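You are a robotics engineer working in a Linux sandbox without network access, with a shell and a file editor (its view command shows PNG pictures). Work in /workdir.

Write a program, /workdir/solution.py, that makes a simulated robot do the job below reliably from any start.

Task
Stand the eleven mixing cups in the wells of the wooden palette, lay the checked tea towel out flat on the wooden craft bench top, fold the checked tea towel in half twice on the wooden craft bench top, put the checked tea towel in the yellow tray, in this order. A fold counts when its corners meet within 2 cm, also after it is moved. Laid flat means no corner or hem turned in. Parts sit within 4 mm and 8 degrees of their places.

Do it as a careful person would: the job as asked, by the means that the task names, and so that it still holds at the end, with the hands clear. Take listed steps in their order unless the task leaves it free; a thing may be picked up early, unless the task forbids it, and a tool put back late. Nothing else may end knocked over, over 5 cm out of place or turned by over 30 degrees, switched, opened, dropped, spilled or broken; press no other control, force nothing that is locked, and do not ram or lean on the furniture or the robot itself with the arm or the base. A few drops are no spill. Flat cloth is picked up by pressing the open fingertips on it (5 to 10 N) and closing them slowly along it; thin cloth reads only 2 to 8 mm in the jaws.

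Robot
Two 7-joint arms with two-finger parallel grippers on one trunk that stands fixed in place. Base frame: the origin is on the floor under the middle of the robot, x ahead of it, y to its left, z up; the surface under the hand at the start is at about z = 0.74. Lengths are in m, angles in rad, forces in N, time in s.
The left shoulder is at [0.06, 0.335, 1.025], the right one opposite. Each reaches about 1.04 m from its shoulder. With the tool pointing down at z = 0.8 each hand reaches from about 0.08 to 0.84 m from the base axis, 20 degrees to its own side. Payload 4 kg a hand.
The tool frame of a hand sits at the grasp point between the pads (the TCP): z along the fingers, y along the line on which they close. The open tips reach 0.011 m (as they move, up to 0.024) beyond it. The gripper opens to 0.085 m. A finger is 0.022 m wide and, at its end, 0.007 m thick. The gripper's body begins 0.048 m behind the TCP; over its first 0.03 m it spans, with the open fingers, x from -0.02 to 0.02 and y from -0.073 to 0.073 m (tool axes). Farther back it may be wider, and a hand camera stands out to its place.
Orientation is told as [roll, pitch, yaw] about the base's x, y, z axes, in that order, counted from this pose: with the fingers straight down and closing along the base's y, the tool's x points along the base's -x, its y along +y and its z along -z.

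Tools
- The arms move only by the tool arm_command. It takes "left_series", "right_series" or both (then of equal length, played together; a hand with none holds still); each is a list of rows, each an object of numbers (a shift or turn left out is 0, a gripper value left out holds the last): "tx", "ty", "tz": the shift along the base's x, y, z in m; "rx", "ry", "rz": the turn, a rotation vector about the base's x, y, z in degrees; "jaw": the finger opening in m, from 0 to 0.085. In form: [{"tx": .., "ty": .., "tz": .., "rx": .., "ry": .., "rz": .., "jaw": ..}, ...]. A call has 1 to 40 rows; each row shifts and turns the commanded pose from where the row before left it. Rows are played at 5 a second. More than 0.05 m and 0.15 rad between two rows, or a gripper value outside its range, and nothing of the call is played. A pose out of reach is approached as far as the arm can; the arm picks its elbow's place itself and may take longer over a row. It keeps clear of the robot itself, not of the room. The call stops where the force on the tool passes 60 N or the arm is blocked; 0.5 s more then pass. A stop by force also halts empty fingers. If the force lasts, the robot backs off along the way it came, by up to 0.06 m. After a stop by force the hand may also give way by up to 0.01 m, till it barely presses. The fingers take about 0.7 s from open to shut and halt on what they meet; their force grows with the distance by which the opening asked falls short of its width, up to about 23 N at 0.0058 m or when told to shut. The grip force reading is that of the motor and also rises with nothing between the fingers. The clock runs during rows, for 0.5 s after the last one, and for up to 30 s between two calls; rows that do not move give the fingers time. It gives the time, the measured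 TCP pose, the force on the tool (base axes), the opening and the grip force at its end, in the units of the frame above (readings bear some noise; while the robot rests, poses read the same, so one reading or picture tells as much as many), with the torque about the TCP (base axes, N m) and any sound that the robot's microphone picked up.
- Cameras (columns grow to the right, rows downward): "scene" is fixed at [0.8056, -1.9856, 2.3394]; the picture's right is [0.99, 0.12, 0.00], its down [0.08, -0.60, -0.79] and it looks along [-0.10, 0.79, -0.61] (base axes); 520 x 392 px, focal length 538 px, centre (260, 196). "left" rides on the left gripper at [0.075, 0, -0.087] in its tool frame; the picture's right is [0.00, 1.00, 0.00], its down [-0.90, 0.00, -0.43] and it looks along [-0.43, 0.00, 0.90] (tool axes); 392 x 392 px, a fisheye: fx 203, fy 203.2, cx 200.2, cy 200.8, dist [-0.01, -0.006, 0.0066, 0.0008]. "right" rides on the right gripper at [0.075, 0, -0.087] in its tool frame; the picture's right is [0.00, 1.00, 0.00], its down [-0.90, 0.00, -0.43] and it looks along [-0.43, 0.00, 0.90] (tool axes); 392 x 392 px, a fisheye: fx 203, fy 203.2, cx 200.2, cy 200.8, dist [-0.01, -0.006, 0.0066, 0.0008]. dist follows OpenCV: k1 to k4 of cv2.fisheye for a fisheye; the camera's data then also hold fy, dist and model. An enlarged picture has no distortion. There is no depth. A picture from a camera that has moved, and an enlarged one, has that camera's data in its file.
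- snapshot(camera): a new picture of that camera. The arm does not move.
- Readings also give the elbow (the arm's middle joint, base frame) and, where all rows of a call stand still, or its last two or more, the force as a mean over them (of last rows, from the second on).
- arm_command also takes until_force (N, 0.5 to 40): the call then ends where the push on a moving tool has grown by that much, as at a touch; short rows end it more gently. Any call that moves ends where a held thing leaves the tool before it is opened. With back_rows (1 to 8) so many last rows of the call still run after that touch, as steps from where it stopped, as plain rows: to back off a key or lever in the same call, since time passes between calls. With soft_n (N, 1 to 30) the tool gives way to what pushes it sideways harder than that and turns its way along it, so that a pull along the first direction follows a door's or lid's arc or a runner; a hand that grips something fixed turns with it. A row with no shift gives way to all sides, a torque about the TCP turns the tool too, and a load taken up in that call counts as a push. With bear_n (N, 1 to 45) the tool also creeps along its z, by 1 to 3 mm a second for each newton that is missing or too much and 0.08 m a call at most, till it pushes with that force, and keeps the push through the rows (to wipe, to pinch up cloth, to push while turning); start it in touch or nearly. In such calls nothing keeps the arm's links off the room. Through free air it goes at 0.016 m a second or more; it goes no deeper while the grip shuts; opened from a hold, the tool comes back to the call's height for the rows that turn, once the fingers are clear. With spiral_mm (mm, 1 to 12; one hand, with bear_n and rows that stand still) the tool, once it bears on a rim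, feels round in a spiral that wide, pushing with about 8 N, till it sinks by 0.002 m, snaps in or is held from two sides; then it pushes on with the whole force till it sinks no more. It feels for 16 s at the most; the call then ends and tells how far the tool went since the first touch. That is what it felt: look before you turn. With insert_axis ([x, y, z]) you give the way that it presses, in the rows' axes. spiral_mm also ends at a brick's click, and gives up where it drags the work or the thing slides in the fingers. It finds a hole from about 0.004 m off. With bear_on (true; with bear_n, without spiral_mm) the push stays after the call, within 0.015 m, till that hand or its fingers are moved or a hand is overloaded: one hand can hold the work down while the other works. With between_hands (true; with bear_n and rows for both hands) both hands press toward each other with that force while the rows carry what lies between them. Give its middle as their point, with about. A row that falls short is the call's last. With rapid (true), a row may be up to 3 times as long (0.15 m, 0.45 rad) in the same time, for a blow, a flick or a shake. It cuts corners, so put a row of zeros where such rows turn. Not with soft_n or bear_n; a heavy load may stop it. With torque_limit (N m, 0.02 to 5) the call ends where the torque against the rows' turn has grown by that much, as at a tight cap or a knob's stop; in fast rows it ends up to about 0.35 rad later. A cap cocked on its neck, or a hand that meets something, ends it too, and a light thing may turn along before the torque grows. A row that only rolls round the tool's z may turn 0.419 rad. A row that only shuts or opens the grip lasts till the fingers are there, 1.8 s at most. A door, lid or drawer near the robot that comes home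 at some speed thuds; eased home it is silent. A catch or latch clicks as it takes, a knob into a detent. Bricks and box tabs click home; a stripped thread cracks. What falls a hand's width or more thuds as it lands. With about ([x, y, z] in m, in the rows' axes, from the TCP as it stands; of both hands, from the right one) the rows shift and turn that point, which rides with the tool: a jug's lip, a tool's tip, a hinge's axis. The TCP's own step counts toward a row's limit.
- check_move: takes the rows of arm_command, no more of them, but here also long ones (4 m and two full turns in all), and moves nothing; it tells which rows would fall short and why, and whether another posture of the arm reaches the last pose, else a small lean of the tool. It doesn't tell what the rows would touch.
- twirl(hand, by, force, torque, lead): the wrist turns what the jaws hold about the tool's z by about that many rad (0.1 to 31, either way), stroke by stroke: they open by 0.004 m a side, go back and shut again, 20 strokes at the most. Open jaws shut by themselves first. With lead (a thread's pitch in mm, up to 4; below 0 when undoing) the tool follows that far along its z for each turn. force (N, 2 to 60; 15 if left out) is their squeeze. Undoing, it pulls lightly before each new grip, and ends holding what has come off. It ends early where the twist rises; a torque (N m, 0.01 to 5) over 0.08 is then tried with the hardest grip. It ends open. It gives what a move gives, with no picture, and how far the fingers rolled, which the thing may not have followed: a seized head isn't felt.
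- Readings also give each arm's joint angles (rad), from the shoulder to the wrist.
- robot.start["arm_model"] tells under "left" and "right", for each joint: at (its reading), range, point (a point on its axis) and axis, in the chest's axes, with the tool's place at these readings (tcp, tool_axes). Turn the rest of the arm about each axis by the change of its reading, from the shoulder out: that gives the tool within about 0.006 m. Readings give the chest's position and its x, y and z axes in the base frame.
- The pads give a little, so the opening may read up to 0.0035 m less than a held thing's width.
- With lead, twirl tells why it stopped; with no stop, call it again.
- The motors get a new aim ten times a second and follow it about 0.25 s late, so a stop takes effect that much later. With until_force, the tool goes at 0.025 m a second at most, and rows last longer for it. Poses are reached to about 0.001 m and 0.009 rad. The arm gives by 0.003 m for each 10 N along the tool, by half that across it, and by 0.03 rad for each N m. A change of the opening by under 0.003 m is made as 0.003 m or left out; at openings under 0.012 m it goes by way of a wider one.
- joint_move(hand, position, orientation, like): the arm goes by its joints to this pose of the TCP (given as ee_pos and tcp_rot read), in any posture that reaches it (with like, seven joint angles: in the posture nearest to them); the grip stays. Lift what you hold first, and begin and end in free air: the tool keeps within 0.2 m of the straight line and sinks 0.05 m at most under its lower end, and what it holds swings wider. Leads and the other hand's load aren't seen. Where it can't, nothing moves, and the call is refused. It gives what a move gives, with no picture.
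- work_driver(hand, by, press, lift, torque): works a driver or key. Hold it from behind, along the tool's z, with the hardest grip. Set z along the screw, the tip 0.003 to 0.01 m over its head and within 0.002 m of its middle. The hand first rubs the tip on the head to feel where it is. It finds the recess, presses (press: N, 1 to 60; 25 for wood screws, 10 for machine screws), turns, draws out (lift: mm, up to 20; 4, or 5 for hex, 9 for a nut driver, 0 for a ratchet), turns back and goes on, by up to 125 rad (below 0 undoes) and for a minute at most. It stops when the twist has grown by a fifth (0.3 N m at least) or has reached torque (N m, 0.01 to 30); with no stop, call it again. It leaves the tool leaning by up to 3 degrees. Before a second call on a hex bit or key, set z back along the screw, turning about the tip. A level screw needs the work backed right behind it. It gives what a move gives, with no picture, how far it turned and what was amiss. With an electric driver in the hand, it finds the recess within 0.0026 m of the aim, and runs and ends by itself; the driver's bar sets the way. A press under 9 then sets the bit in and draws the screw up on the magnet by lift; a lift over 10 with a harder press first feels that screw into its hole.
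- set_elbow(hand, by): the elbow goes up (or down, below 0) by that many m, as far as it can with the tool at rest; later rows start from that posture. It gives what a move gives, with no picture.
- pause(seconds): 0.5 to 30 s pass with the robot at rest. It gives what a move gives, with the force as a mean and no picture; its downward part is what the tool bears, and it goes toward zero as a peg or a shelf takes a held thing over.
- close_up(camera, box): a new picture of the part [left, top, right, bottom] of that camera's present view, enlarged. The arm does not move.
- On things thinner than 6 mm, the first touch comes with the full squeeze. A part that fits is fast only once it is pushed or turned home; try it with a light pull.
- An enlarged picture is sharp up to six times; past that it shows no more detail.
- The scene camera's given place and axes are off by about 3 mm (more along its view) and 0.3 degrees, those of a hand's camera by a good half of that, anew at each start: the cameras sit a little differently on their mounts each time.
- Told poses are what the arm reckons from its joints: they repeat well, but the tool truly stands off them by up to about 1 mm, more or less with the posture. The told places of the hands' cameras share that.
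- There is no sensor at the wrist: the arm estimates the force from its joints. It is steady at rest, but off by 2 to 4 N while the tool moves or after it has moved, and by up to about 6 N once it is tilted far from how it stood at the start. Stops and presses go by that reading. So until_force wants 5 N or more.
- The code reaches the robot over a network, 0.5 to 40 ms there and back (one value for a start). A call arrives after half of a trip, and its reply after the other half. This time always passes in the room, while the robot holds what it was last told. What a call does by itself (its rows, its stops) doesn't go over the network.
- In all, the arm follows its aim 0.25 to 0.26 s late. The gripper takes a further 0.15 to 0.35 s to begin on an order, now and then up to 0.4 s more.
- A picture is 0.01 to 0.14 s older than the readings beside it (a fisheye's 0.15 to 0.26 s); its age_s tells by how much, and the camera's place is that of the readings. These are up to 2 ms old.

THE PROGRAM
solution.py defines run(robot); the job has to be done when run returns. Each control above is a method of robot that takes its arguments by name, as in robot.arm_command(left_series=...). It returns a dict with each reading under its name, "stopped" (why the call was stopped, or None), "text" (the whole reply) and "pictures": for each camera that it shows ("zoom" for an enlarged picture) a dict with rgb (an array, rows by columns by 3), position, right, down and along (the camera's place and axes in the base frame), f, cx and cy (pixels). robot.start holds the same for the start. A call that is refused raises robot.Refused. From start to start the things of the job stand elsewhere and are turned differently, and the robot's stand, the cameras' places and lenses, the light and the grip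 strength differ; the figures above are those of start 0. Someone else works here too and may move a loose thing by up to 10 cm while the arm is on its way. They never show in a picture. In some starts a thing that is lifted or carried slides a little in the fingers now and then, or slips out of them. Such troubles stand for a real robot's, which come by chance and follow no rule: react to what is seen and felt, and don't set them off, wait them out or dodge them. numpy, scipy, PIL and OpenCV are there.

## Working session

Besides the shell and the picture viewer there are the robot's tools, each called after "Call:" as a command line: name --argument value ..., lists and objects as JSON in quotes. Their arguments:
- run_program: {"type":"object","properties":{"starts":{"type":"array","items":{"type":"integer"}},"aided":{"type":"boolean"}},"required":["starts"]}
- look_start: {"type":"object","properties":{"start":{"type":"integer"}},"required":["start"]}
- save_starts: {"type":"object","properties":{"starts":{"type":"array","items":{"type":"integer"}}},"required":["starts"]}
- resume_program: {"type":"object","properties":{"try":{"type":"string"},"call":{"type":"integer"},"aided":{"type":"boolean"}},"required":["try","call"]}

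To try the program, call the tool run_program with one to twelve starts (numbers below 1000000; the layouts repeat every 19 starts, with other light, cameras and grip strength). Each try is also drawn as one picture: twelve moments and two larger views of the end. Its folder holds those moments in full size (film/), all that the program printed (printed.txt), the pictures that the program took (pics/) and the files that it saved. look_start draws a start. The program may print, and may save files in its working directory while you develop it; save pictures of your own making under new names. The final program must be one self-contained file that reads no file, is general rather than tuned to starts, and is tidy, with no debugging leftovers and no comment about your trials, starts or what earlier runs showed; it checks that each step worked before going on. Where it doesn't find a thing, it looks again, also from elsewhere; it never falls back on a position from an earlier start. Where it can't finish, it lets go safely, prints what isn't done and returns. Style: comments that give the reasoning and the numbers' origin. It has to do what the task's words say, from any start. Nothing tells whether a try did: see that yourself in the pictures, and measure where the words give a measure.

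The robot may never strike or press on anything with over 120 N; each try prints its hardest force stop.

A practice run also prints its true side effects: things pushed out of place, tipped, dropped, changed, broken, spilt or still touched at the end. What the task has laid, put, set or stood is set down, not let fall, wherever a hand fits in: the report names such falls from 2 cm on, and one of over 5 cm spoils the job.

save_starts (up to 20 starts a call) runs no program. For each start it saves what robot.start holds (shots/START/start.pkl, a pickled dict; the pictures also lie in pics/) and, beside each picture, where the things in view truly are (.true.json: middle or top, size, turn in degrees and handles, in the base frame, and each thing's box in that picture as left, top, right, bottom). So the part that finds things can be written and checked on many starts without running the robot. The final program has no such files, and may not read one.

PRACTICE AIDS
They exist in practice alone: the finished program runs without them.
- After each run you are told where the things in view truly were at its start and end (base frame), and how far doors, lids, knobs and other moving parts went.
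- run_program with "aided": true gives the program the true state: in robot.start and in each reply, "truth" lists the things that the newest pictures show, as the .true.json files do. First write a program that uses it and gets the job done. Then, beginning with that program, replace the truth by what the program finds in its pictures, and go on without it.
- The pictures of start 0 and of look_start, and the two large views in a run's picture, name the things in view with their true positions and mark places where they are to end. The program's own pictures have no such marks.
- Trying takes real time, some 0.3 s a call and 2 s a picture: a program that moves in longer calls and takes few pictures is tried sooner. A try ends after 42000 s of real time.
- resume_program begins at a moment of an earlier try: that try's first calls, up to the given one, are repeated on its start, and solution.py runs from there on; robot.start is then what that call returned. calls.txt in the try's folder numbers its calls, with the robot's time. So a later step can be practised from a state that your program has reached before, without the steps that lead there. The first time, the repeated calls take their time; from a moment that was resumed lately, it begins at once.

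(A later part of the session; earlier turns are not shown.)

```bash
cd /workdir && cat dev/x2.py && cat dev/e19.py && cat dev/y11.py && cat dev/l614.sh
```

```text
def ramp(point, heading, tilt, width=0.0, height=0.002, lean=0.0):
    """Rolled by tilt about the heading; the tip of the finger on the left of the heading (its inner edge) is at the point."""
    roll = Rotation.from_rotvec(-tilt * at_height(direction(heading), 0), degrees=True)
    axes = roll.as_matrix() @ tool_axes(tool_pose(np.zeros(3), heading, lean))
    corner = np.abs(axes[2, :2]) @ (FINGER_WIDTH / 2, FINGER_THICKNESS)
    return pose_of(at_height(point, BENCH_Z + height + corner) - axes @ (0.0, -width / 2, tip_length(width)), axes, heading)
def lramp(*a):
    p = ramp(*a)
    return pose_of(p[:3], tool_axes(p) @ np.diag([-1.0, -1.0, 1.0]), 180)
def corners(arms, tag, pics=('left',), box=(70, 90, 330, 320)):
    arms.settle()
    for h in pics: hand_shot(arms, h, tag, box)
    if not pics: arms.call('snapshot', camera='right')
    t = true_thing('tea towel')
    if not t: return log(tag, 'no truth')
    C = np.array(t['own_corners']); D = np.linalg.norm(C[:, None] - C, axis=-1)
    log(tag, 'GAP', round(D.max() * 1000), (C * 1000).round().astype(int).tolist(), [round(arms.opening(h), 4) for h in HANDS], arms.force('left'))
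    return C
def scoop(hands, hand, pin, opening=0.05, step=0.0015):
    arms = hands.arms; tilt = np.degrees(np.arctan2(step, opening))
    at = lambda h: ramp(pin + [0, opening], 0, tilt, opening, h)
    arms.move({hand: at(0.07)}, jaw=opening); arms.move({hand: [at(0.025), at(0.012), at(0.005)]})
    n = round(opening / 0.005)
    rows = [{"jaw": opening}] * 6 + [dict(ty=-opening / 2 / n, tz=-0.0001, jaw=w) for w in np.linspace(opening, 0, n + 1)[1:].tolist()] + [{"jaw": 0}] * 3
    arms.call("arm_command", **{hand + '_series': rows}, bear_n=9); arms.resync(hand)
def release(hands):
    arms = hands.arms
    arms.resync('left', -90); arms.resync('right', 90)
    arms.set_jaws(HANDS, 0.03)
    arms.move({h: [shifted(arms.aim[h], a, 0, u) for a, u in ((0.04, 0.025), (0.06, 0.09))] for h in HANDS}, step=0.015)
def box_of(view):
    x, y = view.edge.T
    xs = np.percentile(x[np.abs(y - np.percentile(y, 75)) < 0.025], [10, 90])
    ys = [np.percentile(y[np.abs(x - at) < 0.012], [15, 85]) for at in (xs[0] + 0.03, xs[1] - 0.03)]
    log('box', xs, ys)
    return xs, ys
def experiment(job):
    hands = job.hands; arms = hands.arms
    release(hands)
    view = hands.look(np.array([0.47, -0.02]), 0.33, CLOTH_Z + LAYER)
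    corners(arms, 'look', ())
    (hem_x, crest_x), ((right_near, left_near), (right_far, left_far)) = box_of(view)
    far = np.array([crest_x - INSET, left_far - 0.034])
    tilt, w, dx = 50, 0.06, 0.052
    el = lambda tag: log('  elbow', tag, arms.readings['left_elbow'])
    arms.move({'left': ramp((hem_x + 0.0, left_far + 0.06), 0, 35, w, 0.09), 'right': ramp(far + [0, 0.05], 0, 0, 0.05, 0.1)}, jaw={'left': w, 'right': 0.05}, rapid=True)
    el('wait'); arms.call('set_elbow', hand='left', by=0.1); el('set')
    scoop(hands, 'right', far)
    arms.move({'right': ramp(far + [0, -0.003], 0, -22, 0, 0.028, -8)}, step=0.02)
    C = corners(arms, 'lift', ('left',), (90, 60, 310, 280)); arms.call('snapshot', camera='left')
    corner = C[C[:, 1] > -0.05].mean(0)[:2]
    entry = [ramp((far[0] - dx, left_far + y), 0, tilt, w, h) for y, h in ((0.02, 0.035), (0.005, 0.001), (-0.045, 0.001))]
    log('entry', arms.can_move({'left': entry}), clearance({'left': entry[-1], 'right': arms.aim['right']}))
    arms.move({'left': entry[:2]}, step=0.02); corners(arms, 'half'); el('half')
    arms.move({'left': entry[2:]}, step=0.008); corners(arms, 'in'); el('in')
    w = 0.03
    near = corner + [0.018, -0.03]
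    a = np.array([far[0] - dx - 0.012, left_far - 0.042])
    arms.move({'left': [ramp(a, 0, tilt, w), ramp(near, 0, tilt, w)], 'right': [ramp(far, 0, -22, 0, 0.02, -8)] * 2}, jaw={'left': np.linspace(0.06, w, 4)[1:]}, step=0.007)
    corners(arms, 'run'); el('run')
    widths = np.linspace(w, 0, 5)
    arms.move({'left': [ramp(near, 0, tilt, v) for v in widths]}, jaw=widths[1:]); arms.set_jaws(['left'], 0)
    C = corners(arms, 'shut'); log('near', near, corner)
    right = C[C[:, 1] < -0.05].mean(0)[:2]
    goals = dict(left=right + [0.024 + 0.002, 0.03 + 0.005], right=np.array([far[0], right_far + 0.036]))
    S = ((0.1, 0.04, 40, 0.3), (0.5, 0.12, 5, 1), (0.85, 0.06, -20, 1), (1.0, 0.008, -30, 1)); found = []
    for ll, rl, roll in sorted(itertools.product((10, 15, 20, 25), (-5, -10, -15), (-22, -32)), key=lambda c: c[0] - 0.6 * c[1] - 0.3 * c[2]):
        paths = dict(left=[ramp(near + s * (goals['left'] - near), 0, t, 0, h, ln * ll) for s, h, t, ln in S],
                     right=[ramp(far + s * (goals['right'] - far), 0, roll, 0, h * 0.9, rl) for s, h, t, ln in S])
        _, aims = arms.rows(paths, 0.02, 5)
        cl = min(clearance(dict(left=l, right=r)) for l, r in list(zip(aims['left'], aims['right']))[3:])
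        if cl > 0.008 and arms.can_move(paths): found.append((ll, rl, roll, round(cl, 3), paths))
        if len(found) > 2: break
    log('can', [f[:4] for f in found], goals); paths = found[0][4]
    arms.move({h: p[:2] for h, p in paths.items()}, step=0.02); corners(arms, 'top', HANDS, (60, 40, 340, 320)); el('top')
    arms.move({h: p[2:] for h, p in paths.items()}, step=0.015); corners(arms, 'over', HANDS)
    arms.set_jaws(['right'], 0.016); hands.held.clear()
    arms.move({'right': [shifted(arms.aim['right'], 0, -a, u) for a, u in ((0.02, -0.003), (0.042, -0.003), (0.05, 0.09))]}, step=0.01)
    corners(arms, 'wiped')
    arms.move({'right': shifted(arms.aim['right'], 0.0, -0.1, 0.1)})
    arms.set_jaws(['left'], 0.016)
    arms.move({'left': [shifted(arms.aim['left'], 0, -a, u) for a, u in ((0.03, 0.02), (0.035, 0.1))]}, step=0.012)
    hands.rest('left')
    view = hands.look(np.array([0.46, -0.09]), 0.3, CLOTH_Z + 3 * LAYER)
    corners(arms, 'END', ('right',), (60, 40, 340, 320))
INSET = 0.042
# resume experiments on 027_start614 call 105 (flat towel)
def setup(robot):
    global _T0
    _T0=_time.time()
    eyes=Eyes(Arms(robot)); arms=eyes.arms
    eyes.cast={'right':np.array([0.0791,0.1072]),'left':np.array([0.051,0.0786])}
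    for h in HANDS: arms.resync(h,-45*SIDE[h]); eyes.snapshot(h)
    job=TowelJob.__new__(TowelJob); job.eyes=eyes; job.done=set()
    job.lane=Lane(0.35,-0.1965,Rectangle(np.array([0.5495,0.4246]),0,TRAY_SIZE)); job.hands=ClothHands(eyes,job.lane)
    job.tray_home=Rectangle(np.array([0.5501,0.2801]),4.3,TRAY_SIZE); job.tray_aside=job.lane.tray
    DEV['arms']=arms
    return job
def run(robot):
    import traceback
    try: experiment(setup(robot))
    except Exception: log('CRASH',traceback.format_exc()[-700:])
cd /workdir; d=$(ls -d runs/*_start614 | tail -1); date; grep -v "\] look\| tips " $d/log.txt | sed 's/array//g' | cut -c1-230; python3 dev/flow.py ${1:-0.6} $d/v*.jpg
```

Call:
resume_program --try "064_start614" --call 123 --aided true

```text
start 614: the program ran to its end; ended at 250 s after 63 calls; force stops 0; side effects: towel tray was pushed out of place; picture: runs/067_start614/film.png
truly, at the start (base frame, m): mixing cup middle [0.37, -0.241, 0.758], turned -164.0 degrees; mixing cup middle [0.418, -0.297, 0.764], turned -90.0 degrees; mixing cup middle [0.429, -0.344, 0.764], turned -93.0 degrees; mixing cup middle [0.418, -0.429, 0.764], turned -90.0 degrees; mixing cup middle [0.476, -0.244, 0.764], turned -93.0 degrees; mixing cup middle [0.474, -0.33, 0.764], turned -90.0 degrees; mixing cup middle [0.474, -0.396, 0.764], turned -90.0 degrees; mixing cup middle [0.459, -0.493, 0.756], turned 177.0 degrees; mixing cup middle [0.53, -0.297, 0.764], turned -90.0 degrees; mixing cup middle [0.53, -0.363, 0.764], turned -90.0 degrees; mixing cup middle [0.53, -0.429, 0.764], turned -90.0 degrees; checked tea towel middle [0.577, -0.058, 0.756], its own corners [[0.531, -0.104, 0.741], [0.517, 0.024, 0.741], [0.614, 0.053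, 0.741], [0.62, -0.137, 0.741]], 29% lying open; towel tray top [0.552, 0.28, 0.744], turned -86.0 degrees; cup board middle [0.56, -0.33, 0.748], turned -90.0 degrees; wooden palette middle [0.65, -0.33, 0.758], turned -90.0 degrees; yellow tray middle [0.552, 0.28, 0.752], turned -86.0 degrees
truly, at the end (base frame, m): mixing cup middle [0.37, -0.241, 0.758], turned -164.0 degrees; mixing cup middle [0.418, -0.297, 0.764], turned -90.0 degrees; mixing cup middle [0.429, -0.344, 0.764], turned -93.0 degrees; mixing cup middle [0.418, -0.429, 0.764], turned -90.0 degrees; mixing cup middle [0.476, -0.244, 0.764], turned -93.0 degrees; mixing cup middle [0.474, -0.33, 0.764], turned -90.0 degrees; mixing cup middle [0.474, -0.396, 0.764], turned -90.0 degrees; mixing cup middle [0.459, -0.493, 0.756], turned 177.0 degrees; mixing cup middle [0.53, -0.297, 0.764], turned -90.0 degrees; mixing cup middle [0.53, -0.363, 0.764], turned -90.0 degrees; mixing cup middle [0.53, -0.429, 0.764], turned -90.0 degrees; checked tea towel middle [0.483, -0.098, 0.746], its own corners [[0.369, -0.157, 0.745], [0.499, 0.014, 0.741], [0.381, -0.172, 0.741], [0.381, -0.162, 0.741]], 30% lying open; wooden craft bench top top [0.745, -0.005, 0.74], turned -90.0 degrees; towel tray top [0.553, 0.424, 0.744], turned -90.0 degrees; cup board middle [0.56, -0.33, 0.748], turned -90.0 degrees; wooden palette middle [0.65, -0.33, 0.758], turned -90.0 degrees
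```

```bash
cd /workdir && sh dev/l614.sh 1.0
```

```text
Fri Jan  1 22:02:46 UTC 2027
[11 188s 14r]   TRUE  [[0.372, 0.129, 0.743], [0.374, 0.124, 0.741], [0.377, -0.173, 0.741], [0.376, -0.163, 0.742]] 0.51 0.753
[12 188s 15r] box [0.374 0.572] [([-0.171,  0.127]), ([-0.169,  0.123])]
[13 193s 18r]   elbow wait [0.2401, 0.3999, 1.3989]
[14 194s 19r]   elbow set [0.2399, 0.359, 1.404]
[20 204s 50r] lift GAP 304 [[387, 136, 743], [385, 129, 741], [380, -168, 741], [379, -158, 742]] [0.0601, 0.0035] [ 0.3 -2.   2. ]
[22 204s 51r] entry True -0.0057
[23 206s 65r]   ELBOW y 0.4089
[25 207s 72r] half GAP 304 [[387, 136, 743], [385, 129, 741], [380, -168, 741], [379, -158, 742]] [0.0601, 0.0035] [-0.6 -1.3  2.3]
[25 207s 72r]   elbow half [0.3871, 0.4091, 1.278]
[28 210s 88r] in GAP 300 [[400, 131, 743], [399, 124, 741], [380, -168, 741], [379, -158, 742]] [0.0601, 0.0035] [0.5 0.4 1. ]
[28 210s 88r]   elbow in [0.3941, 0.383, 1.2748]
[31 215s 116r] run GAP 300 [[373, 128, 763], [334, 105, 742], [387, -171, 741], [385, -161, 742]] [0.0297, 0.0033] [ 7.3 -1.9  2.7]
[31 215s 116r]   elbow run [0.382, 0.425, 1.279]
[32 216s 125r]   ELBOW y 0.435
[35 218s 138r] shut GAP 301 [[371, 128, 765], [343, 108, 742], [387, -172, 741], [385, -161, 742]] [0.002, 0.0033] [ 5.3 -1.7  3.8]
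[35 218s 138r] near [0.404  0.1025] [0.386  0.1325]
[38 218s 139r] can [(10, -5, -22, 0.012), (10, -5, -32, 0.011), (10, -10, -22, 0.023)] {'left': ([ 0.412 , -0.1315]), 'right': ([ 0.53 , -0.133])}
[42 222s 167r] top GAP 256 [[371, -10, 889], [445, 78, 742], [387, -171, 741], [385, -161, 742]] [0.0015, 0.0033] [ 3.1 -0.3  1.9]
[42 222s 167r]   elbow top [0.119, 0.1111, 1.3791]
[46 227s 193r] over GAP 215 [[374, -147, 776], [468, 27, 741], [384, -171, 741], [383, -161, 742]] [0.0015, 0.0035] [ 0.  -1.7  2.9]
[50 233s 228r] wiped GAP 220 [[374, -143, 778], [499, 14, 741], [381, -172, 741], [382, -161, 742]] [0.0015, 0.0156] [ 0.  -1.4  2.8]
[54 243s 250r]   elbow right [ 0.0174  0.0782 -0.0128]
[62 249s 256r]   TRUE  [[0.369, -0.157, 0.745], [0.499, 0.014, 0.741], [0.381, -0.172, 0.741], [0.381, -0.162, 0.741]] 0.3 0.779
[63 249s 257r] END GAP 220 [[369, -157, 745], [499, 14, 741], [381, -172, 741], [381, -162, 741]] [0.0847, 0.0851] [ 2.3 -1.2  1.6]
(1182, 1842, 3)
```

View /workdir/view/m.jpg

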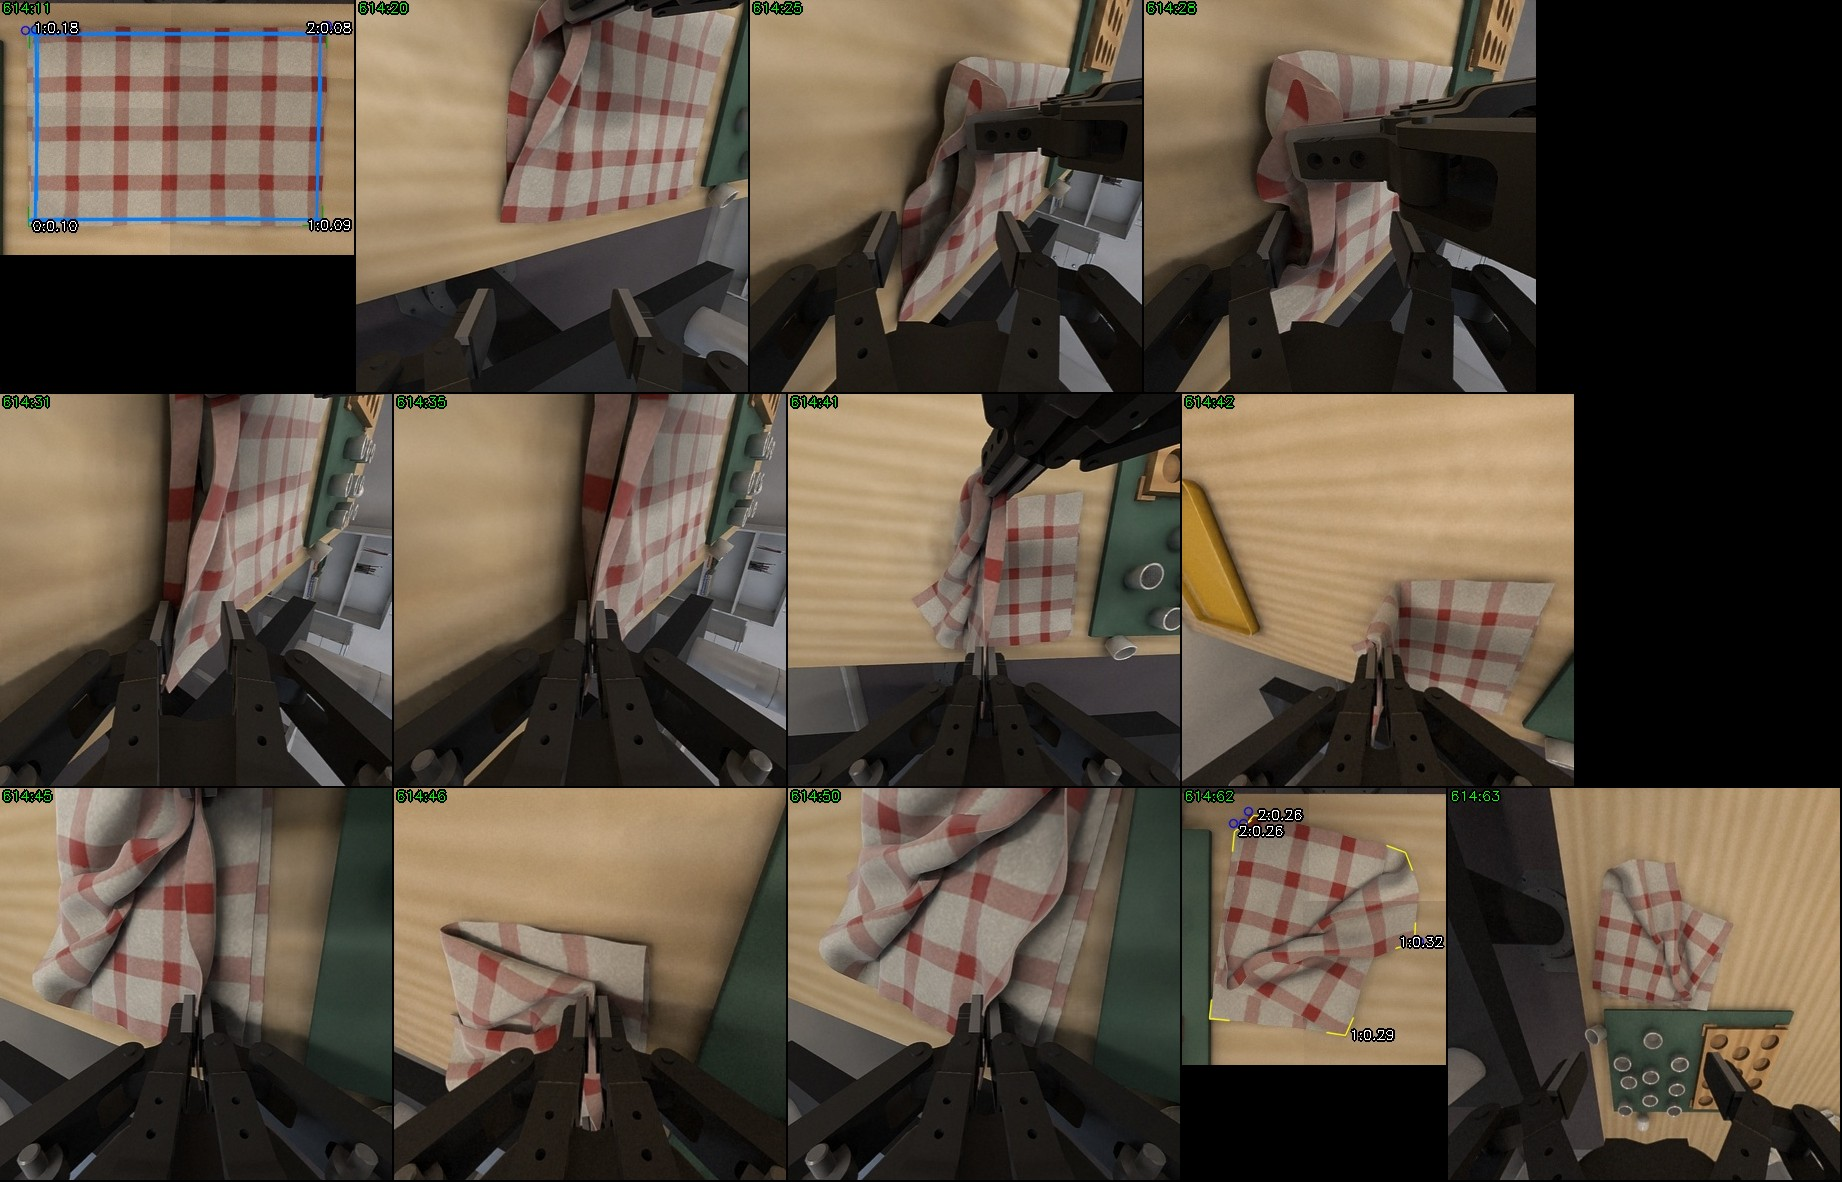

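```bash
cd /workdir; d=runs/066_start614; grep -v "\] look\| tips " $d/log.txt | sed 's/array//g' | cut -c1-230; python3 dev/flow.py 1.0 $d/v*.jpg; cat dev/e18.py
```

```text
[11 188s 22r]   TRUE  [[0.372, 0.129, 0.743], [0.374, 0.124, 0.741], [0.377, -0.173, 0.741], [0.376, -0.163, 0.742]] 0.51 0.753
[12 188s 23r] box [0.374 0.572] [([-0.171,  0.127]), ([-0.169,  0.123])]
[13 193s 27r]   ELBOW y 0.4499
[19 204s 89r] lift GAP 304 [[405, 136, 743], [407, 128, 741], [378, -167, 741], [377, -156, 742]] [0.0601, 0.0029] [ 0.4 -1.4  2.1]
[20 204s 89r] entry True
[24 207s 111r] half GAP 304 [[405, 136, 743], [407, 128, 741], [378, -167, 741], [377, -156, 742]] [0.0601, 0.0029] [ 1.  -1.5  1.4]
[28 210s 140r] in GAP 303 [[405, 135, 743], [408, 128, 741], [378, -167, 741], [377, -156, 742]] [0.0601, 0.0029] [ 0.4 -3.3  0.4]
[31 214s 168r] down GAP 304 [[404, 136, 742], [408, 128, 741], [378, -167, 741], [377, -156, 742]] [0.0304, 0.0029] [-0.3 -0.9  2.8]
[34 217s 195r] run GAP 301 [[398, 133, 760], [401, 125, 754], [378, -167, 741], [377, -156, 742]] [0.0304, 0.0029] [-0.7 -1.9  1.7]
[35 218s 211r]   ELBOW y 0.5031
[37 220s 223r] run GAP 295 [[396, 126, 774], [399, 120, 766], [378, -167, 741], [377, -156, 742]] [0.0304, 0.0029] [ 1.  -1.3  2.1]
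[41 224s 259r] shut GAP 295 [[398, 126, 774], [400, 120, 767], [377, -166, 741], [377, -156, 742]] [0.0024, 0.0029] [ 2.1 -1.   4.3]
[42 224s 259r]   !! check_move  left hand would fall short: row 2, 3, 4 (row 2: the arm would meet the other arm; short by 0.011 m and 0.052 rad; another posture of the arm reaches the last pose)
[44 224s 260r]   !! check_move  left hand would fall short: row 2, 3, 4 (row 2: the arm would meet the other arm; short by 0.012 m and 0.052 rad; another posture of the arm reaches the last pose)
[46 224s 261r]   !! check_move  left hand would fall short: row 3, 4 (row 3: the arm would meet the other arm; short by 0.1 m and 0.401 rad; another posture of the arm reaches the last pose)
[47 224s 261r]   !! check_move  left hand would fall short: row 3 (row 3: the arm would meet the other arm; short by 0.008 m and 0.035 rad; another posture of the arm reaches the last pose)
[48 224s 262r]   !! check_move  left hand would fall short: row 3 (row 3: the arm would meet the other arm; short by 0.014 m and 0.052 rad; another posture of the arm reaches the last pose)
[49 224s 262r] can [(10, -5, -20), (10, -15, -20), (20, -5, -20)] {'left': ([ 0.401, -0.134]), 'right': ([ 0.55 , -0.129])}
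[53 229s 292r] top GAP 219 [[392, -14, 898], [396, -14, 890], [378, -166, 741], [377, -156, 742]] [0.0024, 0.0029] [ 0.8 -2.9  2.8]
[57 233s 318r] over GAP 49 [[394, -152, 785], [398, -149, 780], [375, -164, 741], [375, -154, 742]] [0.0024, 0.0029] [-0.2  1.1  1.8]
[68 248s 340r]   TRUE  [[0.391, -0.176, 0.743], [0.395, -0.165, 0.747], [0.375, -0.164, 0.741], [0.374, -0.154, 0.741]] 0.27 0.769
[69 248s 341r] END GAP 28 [[391, -176, 743], [395, -165, 747], [375, -164, 741], [374, -154, 741]] [0.0851, 0.0851] [ 0.7 -1.6  0.6]
(1576, 1576, 3)
def release(hands):
    arms = hands.arms
    arms.resync('left', -90); arms.resync('right', 90)
    arms.set_jaws(HANDS, 0.03)
    arms.move({h: [shifted(arms.aim[h], a, 0, u) for a, u in ((0.04, 0.025), (0.06, 0.09))] for h in HANDS}, step=0.015)
def box_of(view):
    x, y = view.edge.T
    xs = np.percentile(x[np.abs(y - np.percentile(y, 75)) < 0.025], [10, 90])
    ys = [np.percentile(y[np.abs(x - at) < 0.012], [15, 85]) for at in (xs[0] + 0.03, xs[1] - 0.03)]
    log('box', xs, ys)
    return xs, ys
def experiment(job):
    hands = job.hands; arms = hands.arms
    release(hands)
    view = hands.look(np.array([0.47, -0.02]), 0.33, CLOTH_Z + LAYER)
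    corners(arms, 'look', ())
    (hem_x, crest_x), ((right_near, left_near), (right_far, left_far)) = box_of(view)
    far = np.array([crest_x - 0.025, left_far - 0.034])
    tilt, w, dx = 50, 0.06, 0.054
    arms.move({'left': ramp((far[0] - dx, left_far + 0.085), 0, tilt, w, 0.12), 'right': ramp(far + [0, 0.05], 0, 0, 0.05, 0.1)}, jaw={'left': w, 'right': 0.05}, rapid=True)
    scoop(hands, 'right', far)
    arms.move({'left': ramp((far[0] - dx, left_far + 0.05), 0, tilt, w, 0.03), 'right': ramp(far + [0, -0.003], 0, -22, 0, 0.028, -8)}, step=0.02)
    corners(arms, 'lift', ('left',), (100, 100, 320, 320))
    entry = [ramp((far[0] - dx, left_far + y), 0, tilt, w, h) for y, h in ((0.01, 0.02), (0.005, 0.001), (-0.045, 0.001))]
    log('entry', arms.can_move({'left': entry}))
    arms.move({'left': entry[:2]}, step=0.01); corners(arms, 'half', HANDS)
    arms.move({'left': entry[2:]}, step=0.008); corners(arms, 'in', HANDS)
    w = 0.03
    near = np.array([hem_x + 0.026, left_near - 0.028])
    a = np.array([far[0] - dx - 0.015, left_far - 0.045])
    arms.move({'left': ramp(a, 0, tilt, w), 'right': ramp(far, 0, -22, 0, 0.02, -8)}, jaw={'left': np.linspace(0.06, w, 4)[1:]}, step=0.006)
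    corners(arms, 'down')
    for s in (0.5, 1.0):
        arms.move({'left': ramp(a + s * (near - a), 0, tilt, w)}, step=0.008)
        corners(arms, 'run')
    widths = np.linspace(w, 0, 5)
    arms.move({'left': [ramp(near, 0, tilt, v) for v in widths]}, jaw=widths[1:]); arms.set_jaws(['left'], 0)
    C = corners(arms, 'shut')
    right = C[C[:, 1] < -0.05].mean(0)[:2]
    goals = dict(left=right + [0.024, 0.027], right=np.array([right[0] + far[0] - hem_x, right_far + 0.04]))
    S = ((0.1, 0.04, 40, 0.3), (0.5, 0.12, 5, 1), (0.85, 0.06, -20, 1), (1.0, 0.01, -30, 0.7)); found = []
    for ll, rl, roll in itertools.product((10, 20, 30), (-5, -15, -25), (0, -20)):
        paths = dict(left=[ramp(near + s * (goals['left'] - near), 0, t, 0, h, ln * ll) for s, h, t, ln in S],
                     right=[ramp(far + s * (goals['right'] - far), 0, roll, 0, h * 0.92, ln * rl) for s, h, t, ln in S])
        if arms.can_move(paths): found.append((ll, rl, roll, paths))
        if len(found) > 2: break
    log('can', [f[:3] for f in found], goals); paths = found[0][3]
    arms.move({h: p[:2] for h, p in paths.items()}, step=0.02); corners(arms, 'top', HANDS, (20, 20, 372, 372))
    arms.move({h: p[2:] for h, p in paths.items()}, step=0.015); corners(arms, 'over', HANDS)
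    arms.set_jaws(HANDS, 0.016); hands.held.clear()
    arms.move({h: [shifted(arms.aim[h], 0, -a, u) for a, u in ((0.035, 0.012), (0.04, 0.1))] for h in HANDS}, step=0.012)
    arms.move({'right': shifted(arms.aim['right'], 0.03, -0.12, 0.1), 'left': shifted(arms.aim['left'], 0, 0.03, 0.03)})
    hands.rest('left')
    view = hands.look(np.array([0.46, -0.09]), 0.3, CLOTH_Z + 3 * LAYER)
    corners(arms, 'END', ())
```

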